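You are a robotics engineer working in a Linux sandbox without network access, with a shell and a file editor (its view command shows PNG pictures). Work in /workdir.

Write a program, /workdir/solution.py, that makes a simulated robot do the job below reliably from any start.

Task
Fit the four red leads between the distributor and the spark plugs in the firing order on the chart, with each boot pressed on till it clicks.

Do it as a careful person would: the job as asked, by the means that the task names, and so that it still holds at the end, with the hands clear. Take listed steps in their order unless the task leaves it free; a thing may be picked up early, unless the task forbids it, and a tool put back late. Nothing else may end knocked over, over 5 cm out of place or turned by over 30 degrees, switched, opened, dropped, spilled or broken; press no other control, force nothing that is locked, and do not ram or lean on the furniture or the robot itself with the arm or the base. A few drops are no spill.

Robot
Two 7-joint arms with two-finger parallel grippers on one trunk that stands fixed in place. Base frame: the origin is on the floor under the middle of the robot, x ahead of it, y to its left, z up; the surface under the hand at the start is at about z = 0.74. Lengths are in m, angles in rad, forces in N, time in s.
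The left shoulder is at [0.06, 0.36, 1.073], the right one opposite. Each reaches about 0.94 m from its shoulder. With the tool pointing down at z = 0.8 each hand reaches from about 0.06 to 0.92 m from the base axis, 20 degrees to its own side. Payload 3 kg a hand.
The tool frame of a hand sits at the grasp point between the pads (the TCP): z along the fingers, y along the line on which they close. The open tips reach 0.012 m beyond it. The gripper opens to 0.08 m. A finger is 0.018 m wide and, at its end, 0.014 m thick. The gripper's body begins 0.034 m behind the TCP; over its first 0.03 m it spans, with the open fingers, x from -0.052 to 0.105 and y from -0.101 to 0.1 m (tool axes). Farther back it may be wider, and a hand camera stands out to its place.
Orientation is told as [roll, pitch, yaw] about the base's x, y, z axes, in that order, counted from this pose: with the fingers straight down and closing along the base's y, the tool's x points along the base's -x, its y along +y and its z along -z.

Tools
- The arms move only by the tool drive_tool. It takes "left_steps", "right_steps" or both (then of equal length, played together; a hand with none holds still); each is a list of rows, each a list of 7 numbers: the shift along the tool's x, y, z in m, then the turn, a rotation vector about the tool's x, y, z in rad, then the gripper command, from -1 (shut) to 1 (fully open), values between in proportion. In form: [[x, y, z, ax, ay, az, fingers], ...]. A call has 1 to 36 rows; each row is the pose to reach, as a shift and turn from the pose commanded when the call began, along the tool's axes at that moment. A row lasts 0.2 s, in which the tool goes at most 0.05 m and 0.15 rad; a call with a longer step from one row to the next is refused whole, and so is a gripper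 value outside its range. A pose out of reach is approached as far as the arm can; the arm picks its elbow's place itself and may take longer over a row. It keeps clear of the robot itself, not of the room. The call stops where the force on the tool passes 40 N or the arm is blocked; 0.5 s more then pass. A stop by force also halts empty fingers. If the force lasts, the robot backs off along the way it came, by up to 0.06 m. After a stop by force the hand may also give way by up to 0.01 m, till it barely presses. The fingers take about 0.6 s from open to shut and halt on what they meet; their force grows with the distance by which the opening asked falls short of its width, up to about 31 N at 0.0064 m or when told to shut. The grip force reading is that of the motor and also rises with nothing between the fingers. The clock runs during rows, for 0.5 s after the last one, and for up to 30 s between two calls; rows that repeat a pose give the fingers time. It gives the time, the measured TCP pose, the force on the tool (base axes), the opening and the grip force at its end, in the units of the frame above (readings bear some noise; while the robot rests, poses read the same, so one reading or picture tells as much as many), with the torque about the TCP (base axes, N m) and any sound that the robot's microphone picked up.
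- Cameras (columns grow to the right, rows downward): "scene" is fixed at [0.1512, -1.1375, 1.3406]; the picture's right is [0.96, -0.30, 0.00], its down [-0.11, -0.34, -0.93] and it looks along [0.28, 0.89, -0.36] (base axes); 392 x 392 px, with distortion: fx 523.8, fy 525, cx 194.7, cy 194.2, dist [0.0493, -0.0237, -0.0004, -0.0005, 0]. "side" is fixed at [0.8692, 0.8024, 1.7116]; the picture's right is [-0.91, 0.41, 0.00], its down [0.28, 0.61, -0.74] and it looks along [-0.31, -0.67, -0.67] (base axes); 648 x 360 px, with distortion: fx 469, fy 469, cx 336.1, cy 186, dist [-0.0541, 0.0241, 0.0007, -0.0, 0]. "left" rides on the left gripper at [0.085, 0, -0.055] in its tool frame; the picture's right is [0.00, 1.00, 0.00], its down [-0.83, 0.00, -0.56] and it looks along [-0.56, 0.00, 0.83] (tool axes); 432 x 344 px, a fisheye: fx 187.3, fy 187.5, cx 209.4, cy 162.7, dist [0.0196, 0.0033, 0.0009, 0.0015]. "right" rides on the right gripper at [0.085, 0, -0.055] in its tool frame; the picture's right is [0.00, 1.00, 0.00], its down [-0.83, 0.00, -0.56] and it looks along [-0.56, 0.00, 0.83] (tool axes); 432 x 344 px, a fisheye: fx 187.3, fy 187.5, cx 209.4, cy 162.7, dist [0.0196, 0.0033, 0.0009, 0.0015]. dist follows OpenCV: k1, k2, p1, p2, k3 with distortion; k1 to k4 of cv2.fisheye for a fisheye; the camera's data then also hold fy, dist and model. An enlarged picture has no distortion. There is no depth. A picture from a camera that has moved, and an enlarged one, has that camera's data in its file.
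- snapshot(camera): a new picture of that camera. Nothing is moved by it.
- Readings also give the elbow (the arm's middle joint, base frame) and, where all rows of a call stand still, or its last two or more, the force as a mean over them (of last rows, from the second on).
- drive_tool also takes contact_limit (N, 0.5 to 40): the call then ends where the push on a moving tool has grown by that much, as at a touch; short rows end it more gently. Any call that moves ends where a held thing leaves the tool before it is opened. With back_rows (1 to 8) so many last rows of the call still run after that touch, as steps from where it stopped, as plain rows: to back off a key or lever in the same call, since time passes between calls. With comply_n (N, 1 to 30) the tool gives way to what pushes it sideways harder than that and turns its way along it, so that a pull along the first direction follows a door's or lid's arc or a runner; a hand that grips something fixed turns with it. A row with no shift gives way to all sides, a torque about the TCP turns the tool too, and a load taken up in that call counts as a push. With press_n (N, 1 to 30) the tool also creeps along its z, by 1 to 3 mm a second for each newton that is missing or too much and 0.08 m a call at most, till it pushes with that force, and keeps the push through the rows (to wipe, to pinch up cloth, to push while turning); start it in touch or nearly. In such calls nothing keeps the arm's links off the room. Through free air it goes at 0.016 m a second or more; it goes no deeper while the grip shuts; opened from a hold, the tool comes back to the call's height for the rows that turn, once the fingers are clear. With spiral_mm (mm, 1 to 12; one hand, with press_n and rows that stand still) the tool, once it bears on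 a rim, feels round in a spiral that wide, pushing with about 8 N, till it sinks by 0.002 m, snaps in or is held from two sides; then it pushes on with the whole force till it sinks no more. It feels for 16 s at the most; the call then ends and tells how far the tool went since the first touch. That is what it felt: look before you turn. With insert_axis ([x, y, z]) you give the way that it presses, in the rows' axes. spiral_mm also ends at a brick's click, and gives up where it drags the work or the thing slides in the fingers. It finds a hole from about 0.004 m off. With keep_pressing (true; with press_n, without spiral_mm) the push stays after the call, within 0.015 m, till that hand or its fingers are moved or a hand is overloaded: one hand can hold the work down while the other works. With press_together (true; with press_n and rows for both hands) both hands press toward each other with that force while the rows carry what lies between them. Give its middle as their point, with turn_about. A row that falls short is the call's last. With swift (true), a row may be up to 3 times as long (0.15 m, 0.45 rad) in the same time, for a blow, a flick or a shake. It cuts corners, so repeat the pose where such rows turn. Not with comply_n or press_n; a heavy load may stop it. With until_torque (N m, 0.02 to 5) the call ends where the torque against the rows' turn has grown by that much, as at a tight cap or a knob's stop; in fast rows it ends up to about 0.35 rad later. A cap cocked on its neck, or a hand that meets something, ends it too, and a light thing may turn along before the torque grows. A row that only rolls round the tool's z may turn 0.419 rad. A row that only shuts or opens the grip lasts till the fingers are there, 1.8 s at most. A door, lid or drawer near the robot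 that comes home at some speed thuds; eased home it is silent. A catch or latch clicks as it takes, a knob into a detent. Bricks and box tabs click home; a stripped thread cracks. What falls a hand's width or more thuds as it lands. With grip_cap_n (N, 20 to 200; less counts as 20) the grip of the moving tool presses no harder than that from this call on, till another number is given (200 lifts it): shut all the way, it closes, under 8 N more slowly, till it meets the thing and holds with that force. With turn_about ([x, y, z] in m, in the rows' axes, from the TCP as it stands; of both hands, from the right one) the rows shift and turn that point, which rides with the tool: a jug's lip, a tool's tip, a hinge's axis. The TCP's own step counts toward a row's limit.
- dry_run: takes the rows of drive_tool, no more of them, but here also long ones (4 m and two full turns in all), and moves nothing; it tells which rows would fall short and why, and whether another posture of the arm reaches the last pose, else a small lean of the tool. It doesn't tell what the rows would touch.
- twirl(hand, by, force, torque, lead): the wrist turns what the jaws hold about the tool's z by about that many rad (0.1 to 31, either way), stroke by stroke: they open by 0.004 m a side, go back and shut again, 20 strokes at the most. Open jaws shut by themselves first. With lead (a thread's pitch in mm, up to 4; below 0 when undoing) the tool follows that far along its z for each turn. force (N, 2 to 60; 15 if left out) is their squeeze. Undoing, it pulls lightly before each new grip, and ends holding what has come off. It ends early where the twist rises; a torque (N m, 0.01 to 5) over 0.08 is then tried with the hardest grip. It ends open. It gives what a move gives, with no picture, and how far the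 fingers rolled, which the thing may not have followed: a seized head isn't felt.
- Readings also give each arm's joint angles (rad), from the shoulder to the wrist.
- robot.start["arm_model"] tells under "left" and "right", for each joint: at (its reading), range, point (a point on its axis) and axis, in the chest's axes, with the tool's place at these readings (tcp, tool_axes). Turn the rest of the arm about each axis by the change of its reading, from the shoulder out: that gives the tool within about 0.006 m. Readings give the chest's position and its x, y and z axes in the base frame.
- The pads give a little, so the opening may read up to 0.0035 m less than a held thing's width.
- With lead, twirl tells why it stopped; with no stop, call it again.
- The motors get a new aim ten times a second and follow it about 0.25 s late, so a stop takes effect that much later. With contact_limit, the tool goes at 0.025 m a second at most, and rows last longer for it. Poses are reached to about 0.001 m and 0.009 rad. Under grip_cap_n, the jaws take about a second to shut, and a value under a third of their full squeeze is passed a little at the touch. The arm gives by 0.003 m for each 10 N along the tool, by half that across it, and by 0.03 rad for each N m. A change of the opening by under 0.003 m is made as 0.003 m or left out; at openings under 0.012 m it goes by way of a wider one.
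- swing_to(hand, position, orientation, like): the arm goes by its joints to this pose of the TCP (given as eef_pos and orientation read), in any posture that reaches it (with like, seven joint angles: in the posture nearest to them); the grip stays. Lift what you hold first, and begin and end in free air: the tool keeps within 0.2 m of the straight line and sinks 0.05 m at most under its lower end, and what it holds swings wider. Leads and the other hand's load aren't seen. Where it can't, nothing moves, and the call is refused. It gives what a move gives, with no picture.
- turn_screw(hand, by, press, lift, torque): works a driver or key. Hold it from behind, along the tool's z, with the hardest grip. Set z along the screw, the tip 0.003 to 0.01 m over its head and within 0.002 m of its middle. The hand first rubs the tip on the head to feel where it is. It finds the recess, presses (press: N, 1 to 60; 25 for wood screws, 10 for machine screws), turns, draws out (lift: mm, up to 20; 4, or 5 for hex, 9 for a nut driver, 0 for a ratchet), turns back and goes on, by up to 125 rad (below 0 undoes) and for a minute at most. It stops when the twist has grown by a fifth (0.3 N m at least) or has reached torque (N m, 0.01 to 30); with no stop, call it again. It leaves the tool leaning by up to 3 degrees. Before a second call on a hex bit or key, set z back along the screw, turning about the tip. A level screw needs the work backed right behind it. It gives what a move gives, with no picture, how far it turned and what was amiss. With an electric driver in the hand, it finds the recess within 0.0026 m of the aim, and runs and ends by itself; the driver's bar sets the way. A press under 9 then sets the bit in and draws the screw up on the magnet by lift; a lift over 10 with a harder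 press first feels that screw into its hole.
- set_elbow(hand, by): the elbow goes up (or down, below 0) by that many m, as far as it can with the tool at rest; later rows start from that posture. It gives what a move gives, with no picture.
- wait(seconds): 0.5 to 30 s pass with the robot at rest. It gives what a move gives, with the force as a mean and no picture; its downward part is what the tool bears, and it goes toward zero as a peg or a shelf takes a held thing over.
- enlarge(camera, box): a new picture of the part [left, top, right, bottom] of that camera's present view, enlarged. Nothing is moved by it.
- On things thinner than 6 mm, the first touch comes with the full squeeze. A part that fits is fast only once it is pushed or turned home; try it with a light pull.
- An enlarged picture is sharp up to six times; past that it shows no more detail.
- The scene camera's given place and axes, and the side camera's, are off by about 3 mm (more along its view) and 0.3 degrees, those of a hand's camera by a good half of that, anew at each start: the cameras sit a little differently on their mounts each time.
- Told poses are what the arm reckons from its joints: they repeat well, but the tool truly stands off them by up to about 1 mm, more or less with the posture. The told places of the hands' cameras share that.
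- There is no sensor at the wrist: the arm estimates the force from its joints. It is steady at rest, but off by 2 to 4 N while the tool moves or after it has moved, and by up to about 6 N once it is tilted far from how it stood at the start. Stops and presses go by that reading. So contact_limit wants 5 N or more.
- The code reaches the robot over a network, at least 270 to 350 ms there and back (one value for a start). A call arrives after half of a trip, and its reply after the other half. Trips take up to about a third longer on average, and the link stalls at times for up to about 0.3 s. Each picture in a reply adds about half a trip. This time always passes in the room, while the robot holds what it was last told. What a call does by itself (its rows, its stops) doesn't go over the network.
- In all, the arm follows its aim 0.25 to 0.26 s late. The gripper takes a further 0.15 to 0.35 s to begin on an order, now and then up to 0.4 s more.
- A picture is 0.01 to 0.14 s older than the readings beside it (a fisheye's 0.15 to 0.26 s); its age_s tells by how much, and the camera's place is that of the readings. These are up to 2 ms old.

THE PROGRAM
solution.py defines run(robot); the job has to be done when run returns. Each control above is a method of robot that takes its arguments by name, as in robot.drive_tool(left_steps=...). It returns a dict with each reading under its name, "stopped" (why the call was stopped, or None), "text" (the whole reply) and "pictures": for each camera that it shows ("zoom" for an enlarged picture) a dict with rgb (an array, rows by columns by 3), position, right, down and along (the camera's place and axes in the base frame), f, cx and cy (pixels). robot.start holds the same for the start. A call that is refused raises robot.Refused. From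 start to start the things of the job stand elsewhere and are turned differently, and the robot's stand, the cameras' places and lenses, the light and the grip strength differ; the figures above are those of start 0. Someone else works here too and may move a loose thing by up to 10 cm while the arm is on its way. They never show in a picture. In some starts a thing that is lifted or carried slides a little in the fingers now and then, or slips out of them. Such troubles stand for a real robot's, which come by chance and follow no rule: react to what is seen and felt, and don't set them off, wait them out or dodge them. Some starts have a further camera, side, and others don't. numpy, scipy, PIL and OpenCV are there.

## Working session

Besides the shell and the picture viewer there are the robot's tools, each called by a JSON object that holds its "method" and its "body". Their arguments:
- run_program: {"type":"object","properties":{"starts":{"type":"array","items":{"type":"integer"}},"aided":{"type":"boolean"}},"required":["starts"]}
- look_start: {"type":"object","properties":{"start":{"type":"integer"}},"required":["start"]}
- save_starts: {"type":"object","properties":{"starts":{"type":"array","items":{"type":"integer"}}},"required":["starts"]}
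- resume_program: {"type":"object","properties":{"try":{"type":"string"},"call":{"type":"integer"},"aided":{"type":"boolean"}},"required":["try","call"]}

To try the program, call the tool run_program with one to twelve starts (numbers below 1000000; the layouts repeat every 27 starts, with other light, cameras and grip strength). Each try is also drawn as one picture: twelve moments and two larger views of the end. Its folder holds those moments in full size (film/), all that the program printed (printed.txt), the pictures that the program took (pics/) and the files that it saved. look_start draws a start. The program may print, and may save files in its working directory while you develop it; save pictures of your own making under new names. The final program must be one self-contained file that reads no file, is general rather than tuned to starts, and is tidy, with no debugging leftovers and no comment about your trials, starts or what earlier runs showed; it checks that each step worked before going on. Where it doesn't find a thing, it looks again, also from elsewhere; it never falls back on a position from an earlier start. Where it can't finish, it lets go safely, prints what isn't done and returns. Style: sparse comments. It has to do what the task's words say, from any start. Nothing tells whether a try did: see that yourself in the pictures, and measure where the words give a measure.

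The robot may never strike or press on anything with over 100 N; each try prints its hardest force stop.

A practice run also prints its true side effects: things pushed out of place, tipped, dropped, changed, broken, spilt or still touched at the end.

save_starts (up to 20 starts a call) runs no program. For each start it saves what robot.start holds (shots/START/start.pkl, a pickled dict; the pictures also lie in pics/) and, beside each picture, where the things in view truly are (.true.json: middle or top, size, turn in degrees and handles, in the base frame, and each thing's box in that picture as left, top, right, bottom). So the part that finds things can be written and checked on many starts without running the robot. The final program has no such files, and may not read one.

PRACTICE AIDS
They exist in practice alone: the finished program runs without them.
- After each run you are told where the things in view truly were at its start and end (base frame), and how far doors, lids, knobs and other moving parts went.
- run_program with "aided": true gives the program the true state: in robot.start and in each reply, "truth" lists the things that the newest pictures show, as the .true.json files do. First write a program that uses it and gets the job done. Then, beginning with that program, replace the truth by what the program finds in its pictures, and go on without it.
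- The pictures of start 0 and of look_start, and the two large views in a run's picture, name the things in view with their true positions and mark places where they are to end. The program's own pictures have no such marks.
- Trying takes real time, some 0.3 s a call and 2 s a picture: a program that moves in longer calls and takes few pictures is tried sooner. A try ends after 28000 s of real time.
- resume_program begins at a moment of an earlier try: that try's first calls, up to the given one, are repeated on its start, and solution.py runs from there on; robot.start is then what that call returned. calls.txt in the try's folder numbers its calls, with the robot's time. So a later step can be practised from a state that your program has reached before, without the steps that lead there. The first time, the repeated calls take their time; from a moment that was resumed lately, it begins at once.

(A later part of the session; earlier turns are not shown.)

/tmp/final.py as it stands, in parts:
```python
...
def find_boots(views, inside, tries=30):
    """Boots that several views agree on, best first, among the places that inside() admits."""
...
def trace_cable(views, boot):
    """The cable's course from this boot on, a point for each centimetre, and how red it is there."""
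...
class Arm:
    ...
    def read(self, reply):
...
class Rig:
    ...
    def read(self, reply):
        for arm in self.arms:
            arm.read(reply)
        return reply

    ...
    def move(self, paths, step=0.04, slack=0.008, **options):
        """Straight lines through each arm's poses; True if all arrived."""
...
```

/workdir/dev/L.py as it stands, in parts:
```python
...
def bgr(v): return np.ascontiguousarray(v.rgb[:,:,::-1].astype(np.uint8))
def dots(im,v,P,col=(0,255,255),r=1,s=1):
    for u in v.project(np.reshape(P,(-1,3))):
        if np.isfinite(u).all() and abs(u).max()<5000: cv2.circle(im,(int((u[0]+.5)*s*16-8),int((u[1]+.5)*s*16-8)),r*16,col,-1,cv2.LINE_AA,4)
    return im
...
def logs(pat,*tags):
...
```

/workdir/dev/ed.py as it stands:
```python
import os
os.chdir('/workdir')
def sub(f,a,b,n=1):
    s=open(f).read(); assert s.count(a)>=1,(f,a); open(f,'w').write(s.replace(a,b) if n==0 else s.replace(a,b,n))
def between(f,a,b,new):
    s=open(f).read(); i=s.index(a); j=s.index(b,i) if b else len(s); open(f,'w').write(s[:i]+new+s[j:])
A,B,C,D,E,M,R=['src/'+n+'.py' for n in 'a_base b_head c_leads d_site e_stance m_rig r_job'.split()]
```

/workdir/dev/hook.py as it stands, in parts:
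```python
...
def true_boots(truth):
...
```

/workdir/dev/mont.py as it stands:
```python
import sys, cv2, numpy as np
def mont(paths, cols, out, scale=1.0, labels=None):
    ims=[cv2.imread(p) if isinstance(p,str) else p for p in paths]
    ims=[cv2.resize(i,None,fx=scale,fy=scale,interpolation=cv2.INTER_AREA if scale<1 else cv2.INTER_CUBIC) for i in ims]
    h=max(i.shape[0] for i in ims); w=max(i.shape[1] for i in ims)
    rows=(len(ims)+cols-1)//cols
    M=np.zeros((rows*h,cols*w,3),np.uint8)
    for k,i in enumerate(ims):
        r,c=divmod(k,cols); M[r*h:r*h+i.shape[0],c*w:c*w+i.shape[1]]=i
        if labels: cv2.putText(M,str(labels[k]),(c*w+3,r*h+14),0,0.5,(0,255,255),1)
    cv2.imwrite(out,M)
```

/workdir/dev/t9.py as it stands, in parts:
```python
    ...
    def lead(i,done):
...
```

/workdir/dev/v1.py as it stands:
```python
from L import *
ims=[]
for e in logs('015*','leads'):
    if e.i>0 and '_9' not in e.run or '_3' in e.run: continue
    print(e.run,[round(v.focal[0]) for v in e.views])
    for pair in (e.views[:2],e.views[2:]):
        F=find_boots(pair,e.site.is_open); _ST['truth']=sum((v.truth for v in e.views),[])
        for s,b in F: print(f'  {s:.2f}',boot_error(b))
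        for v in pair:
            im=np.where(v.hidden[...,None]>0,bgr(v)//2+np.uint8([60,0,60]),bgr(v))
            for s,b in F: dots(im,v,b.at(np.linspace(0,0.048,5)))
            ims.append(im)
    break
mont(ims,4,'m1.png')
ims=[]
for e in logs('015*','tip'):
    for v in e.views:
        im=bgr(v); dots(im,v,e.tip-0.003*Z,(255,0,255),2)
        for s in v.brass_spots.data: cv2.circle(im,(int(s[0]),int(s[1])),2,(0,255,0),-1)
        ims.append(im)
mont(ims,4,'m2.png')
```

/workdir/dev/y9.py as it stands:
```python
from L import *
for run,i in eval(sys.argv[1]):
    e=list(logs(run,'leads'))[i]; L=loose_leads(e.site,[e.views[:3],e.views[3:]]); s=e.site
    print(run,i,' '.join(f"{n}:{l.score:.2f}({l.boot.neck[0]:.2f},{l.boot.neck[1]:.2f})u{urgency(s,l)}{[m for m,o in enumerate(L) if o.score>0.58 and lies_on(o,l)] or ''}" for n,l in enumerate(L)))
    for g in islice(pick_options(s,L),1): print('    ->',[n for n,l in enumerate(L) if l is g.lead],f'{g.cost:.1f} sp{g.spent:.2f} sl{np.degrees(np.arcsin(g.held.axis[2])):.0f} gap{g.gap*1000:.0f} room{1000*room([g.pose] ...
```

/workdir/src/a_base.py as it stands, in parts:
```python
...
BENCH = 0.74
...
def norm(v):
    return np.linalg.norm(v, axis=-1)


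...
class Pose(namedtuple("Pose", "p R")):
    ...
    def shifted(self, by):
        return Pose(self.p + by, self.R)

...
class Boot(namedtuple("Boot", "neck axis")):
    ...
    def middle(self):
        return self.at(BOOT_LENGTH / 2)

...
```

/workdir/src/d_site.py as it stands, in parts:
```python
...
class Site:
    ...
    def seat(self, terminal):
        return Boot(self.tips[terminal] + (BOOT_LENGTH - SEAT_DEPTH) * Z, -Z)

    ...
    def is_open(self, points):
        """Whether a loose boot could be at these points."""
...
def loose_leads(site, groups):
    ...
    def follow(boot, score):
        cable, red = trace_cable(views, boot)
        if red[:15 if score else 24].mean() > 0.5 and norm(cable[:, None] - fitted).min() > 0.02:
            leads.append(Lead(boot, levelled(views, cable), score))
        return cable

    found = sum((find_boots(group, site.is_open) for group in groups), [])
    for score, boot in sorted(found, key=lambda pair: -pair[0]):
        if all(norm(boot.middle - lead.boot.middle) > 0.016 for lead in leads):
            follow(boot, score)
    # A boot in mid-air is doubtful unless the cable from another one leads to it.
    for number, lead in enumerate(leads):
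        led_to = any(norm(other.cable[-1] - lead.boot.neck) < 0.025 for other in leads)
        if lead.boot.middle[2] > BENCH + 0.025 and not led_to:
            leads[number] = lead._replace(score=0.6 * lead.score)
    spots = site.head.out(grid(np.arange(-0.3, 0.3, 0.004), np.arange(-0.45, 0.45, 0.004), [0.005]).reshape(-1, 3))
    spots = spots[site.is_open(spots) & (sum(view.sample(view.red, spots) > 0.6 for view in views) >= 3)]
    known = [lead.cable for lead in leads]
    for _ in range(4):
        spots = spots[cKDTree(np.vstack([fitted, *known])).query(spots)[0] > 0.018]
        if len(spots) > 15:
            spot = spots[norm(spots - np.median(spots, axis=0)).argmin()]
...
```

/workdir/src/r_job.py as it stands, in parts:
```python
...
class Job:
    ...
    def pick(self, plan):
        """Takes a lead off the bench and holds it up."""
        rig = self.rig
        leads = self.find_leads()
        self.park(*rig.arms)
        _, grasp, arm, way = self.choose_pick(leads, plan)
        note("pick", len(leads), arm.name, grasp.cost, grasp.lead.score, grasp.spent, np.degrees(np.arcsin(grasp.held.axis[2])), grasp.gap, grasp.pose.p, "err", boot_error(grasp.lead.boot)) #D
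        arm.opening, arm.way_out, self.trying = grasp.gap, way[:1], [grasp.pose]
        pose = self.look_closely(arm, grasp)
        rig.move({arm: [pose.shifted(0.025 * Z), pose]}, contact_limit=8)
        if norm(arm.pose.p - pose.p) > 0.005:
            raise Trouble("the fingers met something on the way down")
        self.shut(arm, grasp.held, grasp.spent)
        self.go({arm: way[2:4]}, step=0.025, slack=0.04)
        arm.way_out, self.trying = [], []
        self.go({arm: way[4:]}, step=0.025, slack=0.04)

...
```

View /workdir/runs/039_start17/film.png

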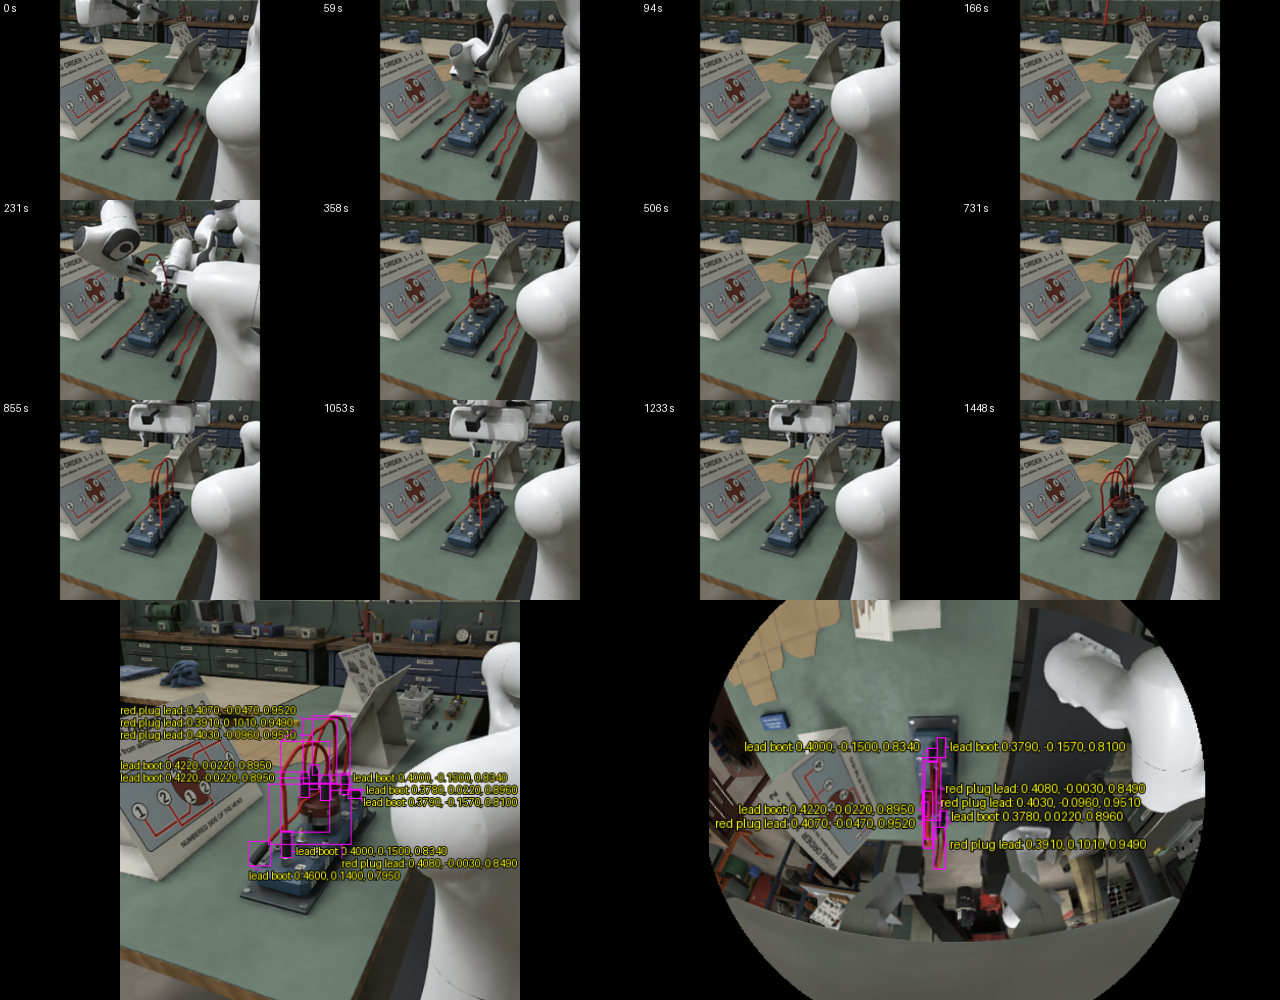

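```bash
cd /workdir/dev; cat > z3.py <<'E'
from L import *
E=list(logs('039_start17','leads'))
print(len(E))
for i in (4,5,6,15,17):
    if i>=len(E): continue
    e=E[i]; s=e.site; views=e.views
    tb=[(b,m) for b,m,t in true_boots(e.truth) if all(norm(m-s.seat(t).middle)>0.006 for t in s.seated)]
    print(i,'true',[(m.round(3).tolist(),b.axis.round(1).tolist(),bool(s.is_open(b.neck)) if np.isfinite(b.neck).all() else None) for b,m in tb])
    fitted=np.array([s.seat(t).neck for t in s.seated])
    for g in (views[:3],views[3:]):
        for sc,b in find_boots(g,s.is_open):
            cable,red=trace_cable(views,b)
            print('   ',round(sc,2),b.middle.round(3),'err',round(1000*min(norm(m-b.middle) for _,m in tb)),'red',red[:15].mean().round(2),'fit',norm(cable[:,None]-fitted).min().round(3),norm(cable[:,None]-fitted).min(1).argmin())
    if i==4:
        ims=[]
        for v in views:
            im=bgr(v); 
            for b,m in tb: dots(im,v,m,r=2)
            ims.append(im)
        mont(ims,3,'m1.png')
E
python3 z3.py
```

```text
19
4 true [([0.338, 0.129, 0.792], [-0.4, 0.7, -0.6], True), ([0.383, -0.168, 0.824], [-0.1, -0.9, -0.4], True), ([0.46, 0.14, 0.795], [0.3, 0.8, -0.6], True), ([0.379, -0.156, 0.809], [-0.1, -0.9, -0.5], True)]
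    0.81 [0.46  0.14  0.795] err 0 red 0.9 fit 0.013 23
    0.58 [0.338 0.128 0.789] err 3 red 0.85 fit 0.012 23
    0.42 [0.352 0.14  0.816] err 30 red 0.8 fit 0.011 23
    0.49 [ 0.379 -0.16   0.809] err 4 red 0.91 fit 0.012 7
    0.46 [ 0.397 -0.148  0.812] err 20 red 0.92 fit 0.015 7
5 true [([0.338, 0.129, 0.792], [-0.4, 0.7, -0.6], True), ([0.383, -0.168, 0.824], [-0.1, -0.9, -0.4], True), ([0.46, 0.14, 0.795], [0.3, 0.8, -0.6], True), ([0.379, -0.156, 0.809], [-0.1, -0.9, -0.5], True)]
    0.87 [0.459 0.14  0.796] err 1 red 0.9 fit 0.013 23
    0.55 [0.337 0.128 0.789] err 3 red 0.88 fit 0.013 23
    0.47 [0.348 0.137 0.814] err 25 red 0.58 fit 0.016 23
    0.46 [ 0.387 -0.192  0.8  ] err 35 red 0.8 fit 0.009 10
    0.41 [ 0.379 -0.158  0.83 ] err 13 red 0.92 fit 0.016 6
    0.48 [ 0.375 -0.164  0.825] err 9 red 0.89 fit 0.015 6
    0.47 [0.453 0.074 0.838] err 79 red 0.83 fit 0.015 16
    0.44 [ 0.398 -0.024  0.929] err 179 red 0.56 fit 0.01 16
6 true [([0.338, 0.129, 0.792], [-0.4, 0.7, -0.6], True), ([0.383, -0.168, 0.824], [-0.1, -0.9, -0.4], True), ([0.46, 0.14, 0.795], [0.3, 0.8, -0.6], True), ([0.379, -0.156, 0.809], [-0.1, -0.9, -0.5], True)]
    0.85 [0.46  0.14  0.795] err 1 red 0.88 fit 0.016 23
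    0.58 [0.338 0.128 0.79 ] err 2 red 0.85 fit 0.013 22
    0.4 [0.351 0.138 0.817] err 30 red 0.86 fit 0.041 15
    0.47 [ 0.379 -0.158  0.812] err 3 red 0.87 fit 0.013 7
15 true [([0.338, 0.129, 0.792], [-0.4, 0.7, -0.6], True), ([0.383, -0.168, 0.824], [-0.1, -0.9, -0.4], True), ([0.46, 0.14, 0.795], [0.3, 0.8, -0.6], True), ([0.379, -0.156, 0.809], [-0.1, -0.9, -0.5], True)]
    0.86 [0.46  0.14  0.795] err 1 red 0.85 fit 0.016 23
    0.57 [0.339 0.128 0.791] err 2 red 0.85 fit 0.045 14
    0.4 [0.351 0.138 0.817] err 29 red 0.81 fit 0.053 16
    0.45 [ 0.379 -0.158  0.812] err 3 red 0.87 fit 0.013 6
17 true [([0.338, 0.129, 0.792], [-0.4, 0.7, -0.6], True), ([0.383, -0.168, 0.824], [-0.1, -0.9, -0.4], True), ([0.46, 0.14, 0.795], [0.3, 0.8, -0.6], True), ([0.379, -0.156, 0.809], [-0.1, -0.9, -0.5], True)]
    0.86 [0.459 0.14  0.797] err 2 red 0.91 fit 0.012 23
    0.55 [0.336 0.127 0.788] err 5 red 0.84 fit 0.016 23
    0.48 [0.348 0.139 0.816] err 28 red 0.66 fit 0.016 22
    0.52 [ 0.379 -0.159  0.81 ] err 3 red 0.89 fit 0.014 7
    0.42 [0.416 0.008 0.896] err 172 red 0.87 fit 0.016 9
```

```bash
cd /workdir/dev; cat > z4.py <<'E'
from L import *
for pat in sys.argv[1:]:
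  seen=set()
  for e in logs(pat,'leads'):
    s=e.site; views=e.views
    if not s.seated: continue
    tb=[m for b,m,t in true_boots(e.truth) if all(norm(m-s.seat(t).middle)>0.006 for t in s.seated)]
    key=(e.run,len(s.seated),tuple(np.round(sum(tb,np.zeros(3)),2)))
    if key in seen: continue
    seen.add(key)
    fitted=np.array([s.seat(t).neck for t in s.seated])
    for g in (views[:3],views[3:]):
        for sc,b in find_boots(g,s.is_open):
            if b.middle[2]<0.765: continue
            cable,red=trace_cable(views,b); d=norm(cable[:,None]-fitted).min(1)
            err=min([norm(m-b.middle) for m in tb],default=1)
            if red[:15].mean()>0.5: print(e.run,e.i,round(sc,2),'z',b.middle[2].round(2),'err',round(1000*err),'fit',round(1000*d.min()),d.argmin(),flush=True)
E
(timeout 560 python3 z4.py '037_*' > /tmp/a.txt &  timeout 560 python3 z4.py '039_*' '034_*' > /tmp/b.txt; wait); cat /tmp/a.txt /tmp/b.txt | wc -l; echo near fitted; cat /tmp/a.txt /tmp/b.txt | awk '$9<20' | sort -k3 -n -r | head -30; echo others; cat /tmp/a.txt /tmp/b.txt | awk '$9>=20' | sort -k3 -n -r | head -30
```

```text
73
near fitted
034_5 3 0.96 z 0.81 err 1 fit 11 12
039_17 3 0.84 z 0.8 err 1 fit 15 23
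039_17 2 0.83 z 0.79 err 0 fit 19 23
039_17 4 0.81 z 0.79 err 0 fit 13 23
034_0 4 0.75 z 0.81 err 1 fit 8 23
034_0 4 0.72 z 0.81 err 1 fit 16 7
039_17 2 0.69 z 0.81 err 2 fit 17 6
039_17 2 0.69 z 0.79 err 28 fit 19 9
034_0 4 0.67 z 0.8 err 7 fit 15 24
034_5 3 0.59 z 1.0 err 1 fit 7 16
039_17 4 0.58 z 0.79 err 3 fit 12 23
034_2 5 0.57 z 0.85 err 196 fit 16 0
034_0 4 0.55 z 0.79 err 23 fit 7 25
034_9 5 0.54 z 0.82 err 144 fit 12 3
037_6 5 0.51 z 0.83 err 133 fit 6 12
034_5 3 0.5 z 0.85 err 161 fit 17 8
039_17 4 0.49 z 0.81 err 4 fit 12 7
039_17 4 0.46 z 0.81 err 20 fit 15 7
037_6 3 0.44 z 0.84 err 37 fit 5 5
039_17 4 0.42 z 0.82 err 30 fit 11 23
034_8 3 0.42 z 0.83 err 188 fit 1 0
034_2 2 0.42 z 0.84 err 130 fit 2 0
others
037_6 5 0.94 z 0.77 err 3 fit 94 13
039_18 2 0.89 z 0.77 err 21 fit 127 0
034_5 4 0.89 z 0.81 err 1 fit 22 5
034_9 5 0.87 z 0.8 err 4 fit 136 23
034_8 5 0.82 z 0.8 err 3 fit 70 2
034_8 4 0.82 z 0.8 err 1 fit 65 1
034_0 5 0.76 z 0.81 err 1 fit 27 8
037_12 1 0.75 z 0.77 err 28 fit 202 22
039_17 3 0.74 z 0.81 err 1 fit 21 6
039_16 7 0.74 z 0.8 err 2 fit 69 2
034_9 5 0.71 z 0.8 err 4 fit 135 23
037_6 3 0.65 z 0.88 err 22 fit 37 3
034_2 3 0.65 z 0.86 err 2 fit 36 14
034_0 5 0.64 z 0.81 err 1 fit 28 5
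034_8 4 0.52 z 0.79 err 71 fit 34 26
034_5 3 0.52 z 0.78 err 51 fit 151 0
034_4 5 0.52 z 0.77 err 29 fit 129 0
039_17 2 0.51 z 0.78 err 49 fit 183 0
034_8 5 0.48 z 0.93 err 209 fit 40 0
037_5 3 0.47 z 0.85 err 187 fit 21 0
037_15 3 0.47 z 0.94 err 249 fit 55 0
037_15 3 0.47 z 0.78 err 52 fit 159 24
037_10 3 0.47 z 0.78 err 57 fit 150 29
034_2 3 0.47 z 0.79 err 56 fit 37 7
039_18 4 0.46 z 0.78 err 44 fit 158 21
039_18 2 0.46 z 0.83 err 112 fit 114 0
037_6 3 0.46 z 0.78 err 52 fit 135 0
039_20 2 0.45 z 0.77 err 34 fit 190 0
039_16 5 0.45 z 0.79 err 68 fit 156 26
039_16 3 0.45 z 0.79 err 70 fit 162 29
```

```bash
cd /workdir; python3 - <<'E'
exec(open('/workdir/dev/ed.py').read())
sub(D,'''        if red[:15 if score else 24].mean() > 0.5 and norm(cable[:, None] - fitted).min() > 0.02:
''','''        loose = score > 0.6 or norm(cable[:, None] - fitted).min() > 0.02
        if loose and red[:15 if score else 24].mean() > 0.5:
''')
sub(D,"    # A boot in mid-air is doubtful unless the cable from another one leads to it.","    # A faint boot in mid-air is doubtful unless the cable from another one leads to it.")
sub(D,"        if lead.boot.middle[2] > BENCH + 0.025 and not led_to:","        if lead.score < 0.72 and lead.boot.middle[2] > BENCH + 0.025 and not led_to:")
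sub(R,"rig.move({arm: [pose.shifted(0.025 * Z), pose]}, contact_limit=8)","rig.move({arm: [pose.shifted(0.025 * Z), pose]}, step=0.003, contact_limit=8)")
E
cd dev; timeout 500 python3 y9.py "[('039_start17',i) for i in (2,3,4,5,18)]+[('034_start0',4),('034_start5',3),('037_start6',3),('037_start6',5)]"
```

```text
039_start17 2 0:0.99(0.24,0.22)u0 1:0.97(0.28,0.16)u0 2:0.96(0.28,-0.14)u0 3:0.94(0.25,-0.07)u0 4:0.83(0.45,0.12)u12 5:0.69(0.38,-0.13)u12 6:0.69(0.38,-0.15)u12 7:0.51(0.25,-0.07)u0 8:0.43(0.28,-0.13)u0
    -> [4] -7.5 sp0.00 sl37 gap37 room5 [0.4593 0.1402 0.8029] [50, 38]
039_start17 3 0:0.97(0.28,0.16)u0 1:0.95(0.28,-0.14)u0 2:0.84(0.45,0.12)u12 3:0.74(0.38,-0.14)u12
    -> [2] -8.0 sp0.00 sl37 gap44 room6 [0.4593 0.1382 0.8038] [50, 41]
039_start17 4 0:0.81(0.45,0.12)u12
    -> [0] -7.5 sp0.00 sl37 gap37 room5 [0.4594 0.1382 0.8029] [50, 39]
039_start17 5 0:0.87(0.45,0.12)u12
    -> [0] -8.4 sp0.00 sl37 gap37 room6 [0.4585 0.1385 0.8043] [50, 40]
039_start17 18 0:0.83(0.45,0.12)u12 1:0.34(0.35,0.11)u12
    -> [0] -8.1 sp0.00 sl37 gap37 room6 [0.4596 0.1379 0.8039] [50, 38]
034_start0 4 0:0.97(0.42,-0.13)u0 1:0.93(0.45,0.17)u0 2:0.75(0.57,0.08)u12 3:0.72(0.53,-0.19)u12
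    -> [2] -8.4 sp0.00 sl37 gap44 room7 [0.5714 0.1143 0.8099] [50, 50]
034_start5 3 0:0.97(0.44,-0.22)u0 1:0.96(0.58,0.06)u12 2:0.93(0.45,0.08)u0 3:0.52(0.44,-0.21)u12
    -> [1] -10.1 sp0.00 sl37 gap37 room11 [0.5792 0.0744 0.8169] [50, 50]
037_start6 3 0:0.92(0.51,-0.18)u0 1:0.89(0.50,0.12)u0 2:0.87(0.58,-0.36)u12 3:0.39(0.59,-0.03)u12 4:0.46(0.51,-0.17)u12
    -> [2] -9.6 sp0.08 sl0 gap22 room50 [ 0.5829 -0.2811  0.768 ] [50, 50]
037_start6 5 0:0.94(0.61,0.23)u12 1:0.84(0.50,-0.04)u12 2:0.26(0.54,0.04)u12 3:0.00(0.51,-0.03)u12 4:0.00(0.50,-0.06)u12
    -> [0] -11.4 sp0.00 sl37 gap32 room21 [0.6156 0.2486 0.7753] [50, 50]
```

```bash
cd /workdir; cat > dev/final.sh <<'E'
#!/bin/bash
cd /workdir; cat src/*.py | grep -v '#D$' | python3 -c "import sys; print(sys.stdin.read().rstrip())" > solution.py
python3 -m py_compile solution.py; awk 'length>120' solution.py; grep -nE "note\(|record\(|truth|open\(|#D" solution.py | grep -v is_open; grep -n "# " solution.py; wc -l solution.py
python3 - <<'P'
import ast,builtins
s=open('/workdir/solution.py').read(); t=ast.parse(s)
d={n.id for n in ast.walk(t) if isinstance(n,ast.Name) and isinstance(n.ctx,ast.Store)}|{n.name for n in ast.walk(t) if isinstance(n,(ast.FunctionDef,ast.ClassDef,ast.ExceptHandler))}|{n.arg for n in ast.walk(t) if isinstance(n,ast.arg)}|{(n.asname or n.name) for n in ast.walk(t) if isinstance(n,ast.alias)}|set(dir(builtins))
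print('undefined',{n.id for n in ast.walk(t) if isinstance(n,ast.Name)}-d)
P
E
chmod +x dev/final.sh; dev/final.sh; mkdir -p dev/keep; cp solution.py dev/keep/v1.py
```

```text
25:# Shapes of the parts; heights count from the bench.
885:    # A faint boot in mid-air is doubtful unless the cable from another one leads to it.
1384:        # One view tells the slant poorly, so it is taken as unchanged unless it clearly isn't.
1470:        # With its elbow on top, an arm that points ahead would run out of wrist travel.
1497:        # Most of the push is taken off, so that the hand doesn't spring forward as it opens.
1569:        # With the fingers pointing down, a boot can slide through between them.
1677 solution.py
undefined set()
```

{"method": "run_program", "body": {"starts": [108,137,166,195,224,253,282,311,340,369,398,427], "aided": false}}

```text
start 108: the program ran to its end; ended at 917 s after 542 calls; force stops 0; side effects: none; picture: runs/040_start108/film.png
truly, at the start (base frame, m): red plug lead middle [0.435, 0.021, 0.744]; lead boot middle [0.454, 0.192, 0.749], turned -8.0 degrees; lead boot middle [0.421, -0.15, 0.749], turned -105.0 degrees; red plug lead middle [0.454, -0.1, 0.744]; lead boot middle [0.473, 0.071, 0.749], turned 24.0 degrees; lead boot middle [0.432, -0.271, 0.749], turned 149.0 degrees; red plug lead middle [0.641, -0.094, 0.744]; lead boot middle [0.641, 0.078, 0.749], turned -5.0 degrees; lead boot middle [0.641, -0.266, 0.749], turned -8.0 degrees; red plug lead middle [0.683, -0.099, 0.744]; lead boot middle [0.685, 0.073, 0.749], turned -6.0 degrees; lead boot middle [0.68, -0.271, 0.749], turned -176.0 degrees
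truly, at the end (base frame, m): red plug lead middle [0.55, 0.046, 0.95]; lead boot middle [0.55, 0.1, 0.834], turned -45.0 degrees; lead boot middle [0.528, -0.028, 0.895], turned -179.0 degrees; red plug lead middle [0.546, -0.006, 0.952]; lead boot middle [0.55, 0.035, 0.834], turned -133.0 degrees; lead boot middle [0.528, -0.072, 0.895], turned -112.0 degrees; red plug lead middle [0.562, -0.144, 0.951]; lead boot middle [0.571, -0.072, 0.895], turned 4.0 degrees; lead boot middle [0.55, -0.2, 0.834], turned 179.0 degrees; red plug lead middle [0.566, -0.096, 0.953]; lead boot middle [0.572, -0.028, 0.896], turned -75.0 degrees; lead boot middle [0.55, -0.136, 0.834], turned -90.0 degrees
truly, parts that move: brown mailer right lid wing turns from 90 (shut) to 0 (open) degrees: 0 at the start, 0 to 0 on the way, 0 at the end; brown mailer tuck flap turns from 90 (shut) to 0 (open) degrees: -0 at the start, -0 to -0 on the way, -0 at the end; brown mailer right back ear turns from 90 (shut) to 0 (open) degrees: 0 at the start, 0 to 0 on the way, 0 at the end
Trying again: the boot has shifted in the fingers

start 137: the program ran to its end; ended at 740 s after 447 calls; force stops 0; side effects: none; picture: runs/040_start137/film.png
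truly, at the start (base frame, m): red plug lead middle [0.26, 0.132, 0.744]; lead boot middle [0.253, 0.304, 0.749], turned -2.0 degrees; lead boot middle [0.268, -0.04, 0.749], turned -5.0 degrees; red plug lead middle [0.295, 0.064, 0.744]; lead boot middle [0.284, 0.236, 0.749], turned -2.0 degrees; lead boot middle [0.306, -0.108, 0.749], turned -172.0 degrees; red plug lead middle [0.547, 0.039, 0.751]; lead boot middle [0.485, 0.199, 0.749], turned 23.0 degrees; lead boot middle [0.576, -0.129, 0.75], turned -175.0 degrees; red plug lead middle [0.519, -0.12, 0.744]; lead boot middle [0.589, 0.037, 0.749], turned 23.0 degrees; lead boot middle [0.463, -0.283, 0.749], turned 163.0 degrees; firing order chart middle [0.703, -0.014, 0.873], turned -96.0 degrees
truly, at the end (base frame, m): red plug lead middle [0.398, 0.044, 0.952]; lead boot middle [0.4, 0.085, 0.834], turned -47.0 degrees; lead boot middle [0.378, -0.022, 0.895], turned -167.0 degrees; red plug lead middle [0.398, 0.09, 0.952]; lead boot middle [0.4, 0.149, 0.834], turned -26.0 degrees; lead boot middle [0.378, 0.022, 0.895], turned 173.0 degrees; red plug lead middle [0.407, -0.043, 0.952]; lead boot middle [0.422, 0.022, 0.895], turned -35.0 degrees; lead boot middle [0.4, -0.085, 0.834], turned -141.0 degrees; red plug lead middle [0.405, -0.091, 0.952]; lead boot middle [0.422, -0.022, 0.895], turned 178.0 degrees; lead boot middle [0.4, -0.15, 0.834], turned -63.0 degrees
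truly, parts that move: brown mailer right lid wing turns from 90 (shut) to 0 (open) degrees: 0 at the start, 0 to 0 on the way, 0 at the end; brown mailer tuck flap turns from 90 (shut) to 0 (open) degrees: -0 at the start, -0 to -0 on the way, -0 at the end

start 166: the program ran to its end; ended at 1260 s after 785 calls; force stops 0; side effects: none; picture: runs/040_start166/film.png
truly, at the start (base frame, m): red plug lead middle [0.347, -0.062, 0.744]; lead boot middle [0.337, 0.109, 0.749], turned -1.0 degrees; lead boot middle [0.357, -0.234, 0.749], turned -4.0 degrees; red plug lead middle [0.39, -0.118, 0.744]; lead boot middle [0.385, 0.054, 0.749], turned -4.0 degrees; lead boot middle [0.396, -0.29, 0.749], turned -174.0 degrees; red plug lead middle [0.615, 0.062, 0.744]; lead boot middle [0.634, 0.233, 0.749], turned -7.0 degrees; lead boot middle [0.591, -0.109, 0.749], turned -13.0 degrees; red plug lead middle [0.597, -0.196, 0.744]; lead boot middle [0.633, -0.027, 0.749], turned -14.0 degrees; lead boot middle [0.561, -0.364, 0.749], turned 152.0 degrees; firing order chart middle [0.823, -0.014, 0.873], turned -97.0 degrees
truly, at the end (base frame, m): red plug lead middle [0.499, -0.007, 0.951]; lead boot middle [0.5, 0.036, 0.835], turned 47.0 degrees; lead boot middle [0.478, -0.072, 0.895], turned 94.0 degrees; red plug lead middle [0.491, 0.046, 0.952]; lead boot middle [0.5, 0.1, 0.834], turned -90.0 degrees; lead boot middle [0.478, -0.028, 0.895], turned -108.0 degrees; red plug lead middle [0.512, -0.15, 0.951]; lead boot middle [0.522, -0.072, 0.895], turned -74.0 degrees; lead boot middle [0.5, -0.2, 0.834], turned -88.0 degrees; red plug lead middle [0.518, -0.097, 0.951]; lead boot middle [0.522, -0.028, 0.895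], turned -89.0 degrees; lead boot middle [0.5, -0.135, 0.834], turned -111.0 degrees
truly, parts that move: brown mailer right lid wing turns from 90 (shut) to 0 (open) degrees: 0 at the start, 0 to 0 on the way, 0 at the end; brown mailer tuck flap turns from 90 (shut) to 0 (open) degrees: -0 at the start, -0 to -0 on the way, -0 at the end; brown mailer lid turns from 90 (shut) to 0 (open) degrees: -0 at the start, -0 to -0 on the way, -0 at the end
Trying again: the lead slipped out of the fingers
Trying again: the boot has shifted in the fingers
Trying again: the lead slipped out of the fingers
Trying again: the lead slipped out of the fingers
Trying again: the lead slipped out of the fingers

start 195: the program ran to its end; ended at 739 s after 463 calls; force stops 0; side effects: none; picture: runs/040_start195/film.png
truly, at the start (base frame, m): red plug lead middle [0.463, 0.093, 0.744]; lead boot middle [0.451, 0.265, 0.749], turned 0.0 degrees; lead boot middle [0.475, -0.079, 0.749], turned -3.0 degrees; red plug lead middle [0.501, -0.027, 0.744]; lead boot middle [0.494, 0.145, 0.749], turned -3.0 degrees; lead boot middle [0.509, -0.198, 0.749], turned -173.0 degrees; red plug lead middle [0.721, 0.086, 0.744]; lead boot middle [0.743, 0.256, 0.749], turned -6.0 degrees; lead boot middle [0.692, -0.084, 0.749], turned -13.0 degrees; red plug lead middle [0.714, -0.132, 0.744]; lead boot middle [0.749, 0.037, 0.749], turned 26.0 degrees; lead boot middle [0.678, -0.3, 0.749], turned 160.0 degrees
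truly, at the end (base frame, m): red plug lead middle [0.596, 0.046, 0.952]; lead boot middle [0.6, 0.085, 0.834], turned -4.0 degrees; lead boot middle [0.578, -0.022, 0.895], turned -167.0 degrees; red plug lead middle [0.592, 0.097, 0.952]; lead boot middle [0.6, 0.15, 0.834], turned -90.0 degrees; lead boot middle [0.578, 0.022, 0.895], turned -107.0 degrees; red plug lead middle [0.606, -0.097, 0.951]; lead boot middle [0.622, -0.022, 0.895], turned -107.0 degrees; lead boot middle [0.6, -0.15, 0.834], turned -78.0 degrees; red plug lead middle [0.614, -0.046, 0.952]; lead boot middle [0.622, 0.022, 0.895], turned -90.0 degrees; lead boot middle [0.6, -0.085, 0.834], turned -112.0 degrees
truly, parts that move: brown mailer right lid wing turns from 90 (shut) to 0 (open) degrees: 0 at the start, 0 to 0 on the way, 0 at the end; brown mailer tuck flap turns from 90 (shut) to 0 (open) degrees: -0 at the start, -0 to -0 on the way, -0 at the end; brown mailer lid turns from 90 (shut) to 0 (open) degrees: -0 at the start, -0 to -0 on the way, -0 at the end

start 224: the program ran to its end; ended at 742 s after 454 calls; force stops 0; side effects: none; picture: runs/040_start224/film.png
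truly, at the start (base frame, m): red plug lead middle [0.346, 0.031, 0.744]; lead boot middle [0.349, 0.203, 0.749], turned -5.0 degrees; lead boot middle [0.344, -0.141, 0.749], turned -8.0 degrees; red plug lead middle [0.382, -0.094, 0.744]; lead boot middle [0.388, 0.078, 0.749], turned -8.0 degrees; lead boot middle [0.376, -0.266, 0.749], turned -178.0 degrees; red plug lead middle [0.581, -0.131, 0.744]; lead boot middle [0.596, 0.04, 0.749], turned -10.0 degrees; lead boot middle [0.566, -0.302, 0.749], turned -13.0 degrees; red plug lead middle [0.666, -0.098, 0.744]; lead boot middle [0.662, 0.074, 0.749], turned -4.0 degrees; lead boot middle [0.671, -0.27, 0.749], turned -174.0 degrees; firing order chart middle [0.807, 0.003, 0.873], turned -93.0 degrees
truly, at the end (base frame, m): red plug lead middle [0.493, 0.047, 0.951]; lead boot middle [0.5, 0.1, 0.834], turned -87.0 degrees; lead boot middle [0.478, -0.028, 0.895], turned -105.0 degrees; red plug lead middle [0.49, -0.003, 0.952]; lead boot middle [0.5, 0.035, 0.834], turned -133.0 degrees; lead boot middle [0.478, -0.072, 0.895], turned -80.0 degrees; red plug lead middle [0.513, -0.144, 0.951]; lead boot middle [0.522, -0.072, 0.895], turned 1.0 degrees; lead boot middle [0.5, -0.2, 0.834], turned 166.0 degrees; red plug lead middle [0.517, -0.097, 0.952]; lead boot middle [0.522, -0.028, 0.895], turned -87.0 degrees; lead boot middle [0.5, -0.135, 0.834], turned -112.0 degrees
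truly, parts that move: brown mailer right lid wing turns from 90 (shut) to 0 (open) degrees: 0 at the start, 0 to 0 on the way, 0 at the end; brown mailer right back ear turns from 90 (shut) to 0 (open) degrees: 0 at the start, 0 to 0 on the way, 0 at the end; brown mailer tuck flap turns from 90 (shut) to 0 (open) degrees: -0 at the start, -0 to -0 on the way, -0 at the end

start 253: the program ran to its end; ended at 805 s after 460 calls; force stops 0; side effects: none; picture: runs/040_start253/film.png
truly, at the start (base frame, m): red plug lead middle [0.357, -0.018, 0.744]; lead boot middle [0.365, 0.154, 0.749], turned -7.0 degrees; lead boot middle [0.35, -0.19, 0.749], turned -10.0 degrees; red plug lead middle [0.395, -0.017, 0.744]; lead boot middle [0.402, 0.155, 0.749], turned -8.0 degrees; lead boot middle [0.389, -0.188, 0.749], turned -178.0 degrees; red plug lead middle [0.601, 0.01, 0.744]; lead boot middle [0.607, 0.182, 0.749], turned -7.0 degrees; lead boot middle [0.595, -0.162, 0.749], turned -10.0 degrees; red plug lead middle [0.657, -0.053, 0.744]; lead boot middle [0.645, 0.119, 0.749], turned -2.0 degrees; lead boot middle [0.669, -0.224, 0.749], turned -171.0 degrees; firing order chart middle [0.83, 0.047, 0.873], turned -77.0 degrees
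truly, at the end (base frame, m): red plug lead middle [0.493, -0.008, 0.952]; lead boot middle [0.5, 0.035, 0.835], turned 97.0 degrees; lead boot middle [0.478, -0.072, 0.896], turned 56.0 degrees; red plug lead middle [0.496, 0.042, 0.951]; lead boot middle [0.5, 0.1, 0.834], turned -31.0 degrees; lead boot middle [0.478, -0.028, 0.895], turned 175.0 degrees; red plug lead middle [0.507, -0.146, 0.951]; lead boot middle [0.522, -0.072, 0.895], turned -111.0 degrees; lead boot middle [0.5, -0.2, 0.834], turned -104.0 degrees; red plug lead middle [0.514, -0.095, 0.952]; lead boot middle [0.522, -0.028, 0.895], turned -90.0 degrees; lead boot middle [0.5, -0.135, 0.834], turned -67.0 degrees
truly, parts that move: brown mailer right lid wing turns from 90 (shut) to 0 (open) degrees: 0 at the start, 0 to 0 on the way, 0 at the end; brown mailer right back ear turns from 90 (shut) to 0 (open) degrees: 0 at the start, 0 to 0 on the way, 0 at the end

start 282: the program ran to its end; ended at 756 s after 463 calls; force stops 0; side effects: none; picture: runs/040_start282/film.png
truly, at the start (base frame, m): red plug lead middle [0.402, -0.078, 0.744]; lead boot middle [0.408, 0.094, 0.749], turned -6.0 degrees; lead boot middle [0.397, -0.25, 0.749], turned -10.0 degrees; red plug lead middle [0.462, -0.149, 0.744]; lead boot middle [0.454, 0.023, 0.749], turned -3.0 degrees; lead boot middle [0.47, -0.321, 0.749], turned -173.0 degrees; red plug lead middle [0.722, -0.108, 0.748]; lead boot middle [0.655, 0.05, 0.749], turned -159.0 degrees; lead boot middle [0.804, -0.259, 0.75], turned 27.0 degrees; red plug lead middle [0.736, -0.203, 0.745]; lead boot middle [0.709, -0.034, 0.75], turned -169.0 degrees; lead boot middle [0.731, -0.372, 0.749], turned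 -12.0 degrees
truly, at the end (base frame, m): red plug lead middle [0.543, 0.048, 0.951]; lead boot middle [0.55, 0.1, 0.834], turned -75.0 degrees; lead boot middle [0.528, -0.028, 0.895], turned -119.0 degrees; red plug lead middle [0.543, -0.005, 0.953]; lead boot middle [0.55, 0.035, 0.834], turned -132.0 degrees; lead boot middle [0.528, -0.072, 0.895], turned -112.0 degrees; red plug lead middle [0.555, -0.147, 0.951]; lead boot middle [0.572, -0.072, 0.895], turned -101.0 degrees; lead boot middle [0.55, -0.2, 0.834], turned -88.0 degrees; red plug lead middle [0.563, -0.098, 0.952]; lead boot middle [0.572, -0.028, 0.895], turned -101.0 degrees; lead boot middle [0.55, -0.135, 0.835], turned -105.0 degrees
truly, parts that move: brown mailer right lid wing turns from 90 (shut) to 0 (open) degrees: 0 at the start, 0 to 0 on the way, 0 at the end; brown mailer tuck flap turns from 90 (shut) to 0 (open) degrees: -0 at the start, -0 to -0 on the way, -0 at the end; brown mailer right back ear turns from 90 (shut) to 0 (open) degrees: 0 at the start, 0 to 0 on the way, 0 at the end; brown mailer lid turns from 90 (shut) to 0 (open) degrees: -0 at the start, -0 to -0 on the way, -0 at the end

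start 311: the program ran to its end; ended at 749 s after 456 calls; force stops 0; side effects: none; picture: runs/040_start311/film.png
truly, at the start (base frame, m): red plug lead middle [0.405, 0.0, 0.744]; lead boot middle [0.402, 0.172, 0.749], turned -3.0 degrees; lead boot middle [0.409, -0.172, 0.749], turned -7.0 degrees; red plug lead middle [0.429, -0.166, 0.744]; lead boot middle [0.447, 0.005, 0.749], turned 1.0 degrees; lead boot middle [0.406, -0.336, 0.749], turned 1.0 degrees; red plug lead middle [0.662, 0.044, 0.745]; lead boot middle [0.68, 0.214, 0.749], turned 178.0 degrees; lead boot middle [0.623, -0.122, 0.755], turned 56.0 degrees; red plug lead middle [0.692, -0.133, 0.744]; lead boot middle [0.717, 0.038, 0.749], turned -10.0 degrees; lead boot middle [0.667, -0.302, 0.749], turned -178.0 degrees
truly, at the end (base frame, m): red plug lead middle [0.542, 0.047, 0.951]; lead boot middle [0.55, 0.1, 0.834], turned -88.0 degrees; lead boot middle [0.528, -0.028, 0.895], turned -105.0 degrees; red plug lead middle [0.542, -0.007, 0.953]; lead boot middle [0.55, 0.035, 0.834], turned -88.0 degrees; lead boot middle [0.528, -0.072, 0.895], turned -115.0 degrees; red plug lead middle [0.555, -0.147, 0.951]; lead boot middle [0.572, -0.072, 0.895], turned -104.0 degrees; lead boot middle [0.55, -0.2, 0.834], turned -82.0 degrees; red plug lead middle [0.564, -0.096, 0.952]; lead boot middle [0.572, -0.028, 0.895], turned -91.0 degrees; lead boot middle [0.55, -0.135, 0.834], turned -110.0 degrees
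truly, parts that move: brown mailer right lid wing turns from 90 (shut) to 0 (open) degrees: 0 at the start, 0 to 0 on the way, 0 at the end; brown mailer tuck flap turns from 90 (shut) to 0 (open) degrees: -0 at the start, -0 to -0 on the way, -0 at the end; brown mailer right back ear turns from 90 (shut) to 0 (open) degrees: 0 at the start, 0 to 0 on the way, 0 at the end

start 340: the program ran to its end; ended at 806 s after 464 calls; force stops 0; side effects: none; picture: runs/040_start340/film.png
truly, at the start (base frame, m): red plug lead middle [0.429, 0.058, 0.744]; lead boot middle [0.447, 0.228, 0.749], turned 2.0 degrees; lead boot middle [0.402, -0.112, 0.749], turned -7.0 degrees; red plug lead middle [0.45, -0.016, 0.744]; lead boot middle [0.472, 0.155, 0.749], turned 67.0 degrees; lead boot middle [0.431, -0.187, 0.749], turned 167.0 degrees; red plug lead middle [0.699, 0.032, 0.745]; lead boot middle [0.688, 0.204, 0.749], turned 0.0 degrees; lead boot middle [0.726, -0.137, 0.749], turned -167.0 degrees; red plug lead middle [0.668, -0.244, 0.744]; lead boot middle [0.683, -0.072, 0.749], turned 8.0 degrees; lead boot middle [0.658, -0.416, 0.749], turned 171.0 degrees
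truly, at the end (base frame, m): red plug lead middle [0.546, -0.004, 0.952]; lead boot middle [0.55, 0.035, 0.834], turned -4.0 degrees; lead boot middle [0.528, -0.072, 0.895], turned -167.0 degrees; red plug lead middle [0.54, 0.047, 0.952]; lead boot middle [0.55, 0.1, 0.834], turned -90.0 degrees; lead boot middle [0.528, -0.028, 0.895], turned -104.0 degrees; red plug lead middle [0.564, -0.095, 0.952]; lead boot middle [0.572, -0.028, 0.895], turned -75.0 degrees; lead boot middle [0.55, -0.135, 0.834], turned -138.0 degrees; red plug lead middle [0.556, -0.145, 0.952]; lead boot middle [0.572, -0.072, 0.895], turned -156.0 degrees; lead boot middle [0.55, -0.2, 0.834], turned -5.0 degrees
truly, parts that move: brown mailer right lid wing turns from 90 (shut) to 0 (open) degrees: 0 at the start, 0 to 0 on the way, 0 at the end; brown mailer tuck flap turns from 90 (shut) to 0 (open) degrees: -0 at the start, -0 to -0 on the way, -0 at the end; brown mailer right back ear turns from 90 (shut) to 0 (open) degrees: 0 at the start, 0 to 0 on the way, 0 at the end; brown mailer lid turns from 90 (shut) to 0 (open) degrees: -0 at the start, -0 to -0 on the way, -0 at the end

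start 369: the program ran to its end; ended at 832 s after 503 calls; force stops 0; side effects: none; picture: runs/040_start369/film.png
truly, at the start (base frame, m): red plug lead middle [0.442, 0.021, 0.744]; lead boot middle [0.46, 0.192, 0.749], turned -11.0 degrees; lead boot middle [0.424, -0.15, 0.749], turned -13.0 degrees; red plug lead middle [0.464, -0.169, 0.744]; lead boot middle [0.46, 0.003, 0.749], turned -5.0 degrees; lead boot middle [0.468, -0.341, 0.749], turned -175.0 degrees; red plug lead middle [0.66, -0.015, 0.744]; lead boot middle [0.66, 0.157, 0.749], turned -5.0 degrees; lead boot middle [0.659, -0.187, 0.749], turned -8.0 degrees; red plug lead middle [0.675, -0.165, 0.744]; lead boot middle [0.68, 0.007, 0.749], turned -8.0 degrees; lead boot middle [0.67, -0.337, 0.749], turned -178.0 degrees; firing order chart middle [0.875, 0.011, 0.873], turned -98.0 degrees
truly, at the end (base frame, m): red plug lead middle [0.542, 0.047, 0.951]; lead boot middle [0.55, 0.1, 0.834], turned -91.0 degrees; lead boot middle [0.528, -0.028, 0.895], turned -107.0 degrees; red plug lead middle [0.543, -0.005, 0.952]; lead boot middle [0.55, 0.035, 0.834], turned -134.0 degrees; lead boot middle [0.528, -0.072, 0.895], turned -109.0 degrees; red plug lead middle [0.556, -0.147, 0.951]; lead boot middle [0.572, -0.072, 0.895], turned -104.0 degrees; lead boot middle [0.55, -0.2, 0.834], turned -87.0 degrees; red plug lead middle [0.564, -0.098, 0.952]; lead boot middle [0.572, -0.028, 0.896], turned -78.0 degrees; lead boot middle [0.55, -0.135, 0.834], turned -135.0 degrees
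truly, parts that move: brown mailer right lid wing turns from 90 (shut) to 0 (open) degrees: 0 at the start, 0 to 0 on the way, 0 at the end; brown mailer tuck flap turns from 90 (shut) to 0 (open) degrees: -0 at the start, -0 to -0 on the way, -0 at the end; brown mailer right back ear turns from 90 (shut) to 0 (open) degrees: 0 at the start, 0 to 0 on the way, 0 at the end; brown mailer lid turns from 90 (shut) to 0 (open) degrees: -0 at the start, -0 to -0 on the way, -0 at the end
Trying again: the boot has shifted in the fingers

start 398: the program ran to its end; ended at 774 s after 455 calls; force stops 0; side effects: none; picture: runs/040_start398/film.png
truly, at the start (base frame, m): red plug lead middle [0.427, 0.082, 0.744]; lead boot middle [0.452, 0.252, 0.749], turned -13.0 degrees; lead boot middle [0.403, -0.088, 0.749], turned -16.0 degrees; red plug lead middle [0.43, -0.08, 0.744]; lead boot middle [0.445, 0.092, 0.749], turned -11.0 degrees; lead boot middle [0.415, -0.251, 0.749], turned 179.0 degrees; red plug lead middle [0.654, -0.074, 0.744]; lead boot middle [0.654, 0.098, 0.749], turned -4.0 degrees; lead boot middle [0.655, -0.246, 0.749], turned -8.0 degrees; red plug lead middle [0.695, -0.091, 0.744]; lead boot middle [0.697, 0.081, 0.749], turned -6.0 degrees; lead boot middle [0.694, -0.263, 0.749], turned -176.0 degrees; firing order chart middle [0.882, 0.011, 0.873], turned -105.0 degrees
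truly, at the end (base frame, m): red plug lead middle [0.552, -0.007, 0.952]; lead boot middle [0.55, 0.035, 0.834], turned -53.0 degrees; lead boot middle [0.529, -0.072, 0.895], turned -176.0 degrees; red plug lead middle [0.544, 0.046, 0.952]; lead boot middle [0.55, 0.1, 0.834], turned -88.0 degrees; lead boot middle [0.529, -0.028, 0.895], turned -112.0 degrees; red plug lead middle [0.563, -0.145, 0.951]; lead boot middle [0.572, -0.072, 0.895], turned 1.0 degrees; lead boot middle [0.55, -0.2, 0.834], turned 165.0 degrees; red plug lead middle [0.567, -0.096, 0.952]; lead boot middle [0.572, -0.028, 0.895], turned -88.0 degrees; lead boot middle [0.55, -0.135, 0.835], turned -115.0 degrees
truly, parts that move: brown mailer right lid wing turns from 90 (shut) to 0 (open) degrees: 0 at the start, 0 to 0 on the way, 0 at the end; brown mailer right back ear turns from 90 (shut) to 0 (open) degrees: 0 at the start, 0 to 0 on the way, 0 at the end; brown mailer tuck flap turns from 90 (shut) to 0 (open) degrees: -0 at the start, -0 to -0 on the way, -0 at the end

start 427: the program ran to its end; ended at 755 s after 455 calls; force stops 0; side effects: none; picture: runs/040_start427/film.png
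truly, at the start (base frame, m): red plug lead middle [0.393, 0.011, 0.744]; lead boot middle [0.39, 0.183, 0.749], turned -4.0 degrees; lead boot middle [0.396, -0.161, 0.749], turned -7.0 degrees; red plug lead middle [0.448, -0.152, 0.744]; lead boot middle [0.455, 0.02, 0.749], turned -8.0 degrees; lead boot middle [0.442, -0.324, 0.749], turned -178.0 degrees; red plug lead middle [0.685, -0.007, 0.744]; lead boot middle [0.706, 0.163, 0.749], turned -12.0 degrees; lead boot middle [0.663, -0.178, 0.749], turned -15.0 degrees; red plug lead middle [0.697, -0.092, 0.744]; lead boot middle [0.714, 0.079, 0.749], turned -11.0 degrees; lead boot middle [0.681, -0.263, 0.749], turned 179.0 degrees
truly, at the end (base frame, m): red plug lead middle [0.544, 0.048, 0.951]; lead boot middle [0.55, 0.1, 0.834], turned -85.0 degrees; lead boot middle [0.529, -0.028, 0.895], turned -108.0 degrees; red plug lead middle [0.542, -0.008, 0.953]; lead boot middle [0.55, 0.035, 0.834], turned -88.0 degrees; lead boot middle [0.528, -0.072, 0.895], turned -113.0 degrees; red plug lead middle [0.554, -0.147, 0.951]; lead boot middle [0.571, -0.072, 0.895], turned -105.0 degrees; lead boot middle [0.55, -0.2, 0.834], turned -82.0 degrees; red plug lead middle [0.562, -0.096, 0.952]; lead boot middle [0.572, -0.028, 0.895], turned -88.0 degrees; lead boot middle [0.55, -0.135, 0.834], turned -112.0 degrees
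truly, parts that move: brown mailer right lid wing turns from 90 (shut) to 0 (open) degrees: 0 at the start, 0 to 0 on the way, 0 at the end; brown mailer tuck flap turns from 90 (shut) to 0 (open) degrees: -0 at the start, -0 to -0 on the way, -0 at the end; brown mailer right back ear turns from 90 (shut) to 0 (open) degrees: 0 at the start, 0 to 0 on the way, 0 at the end
```

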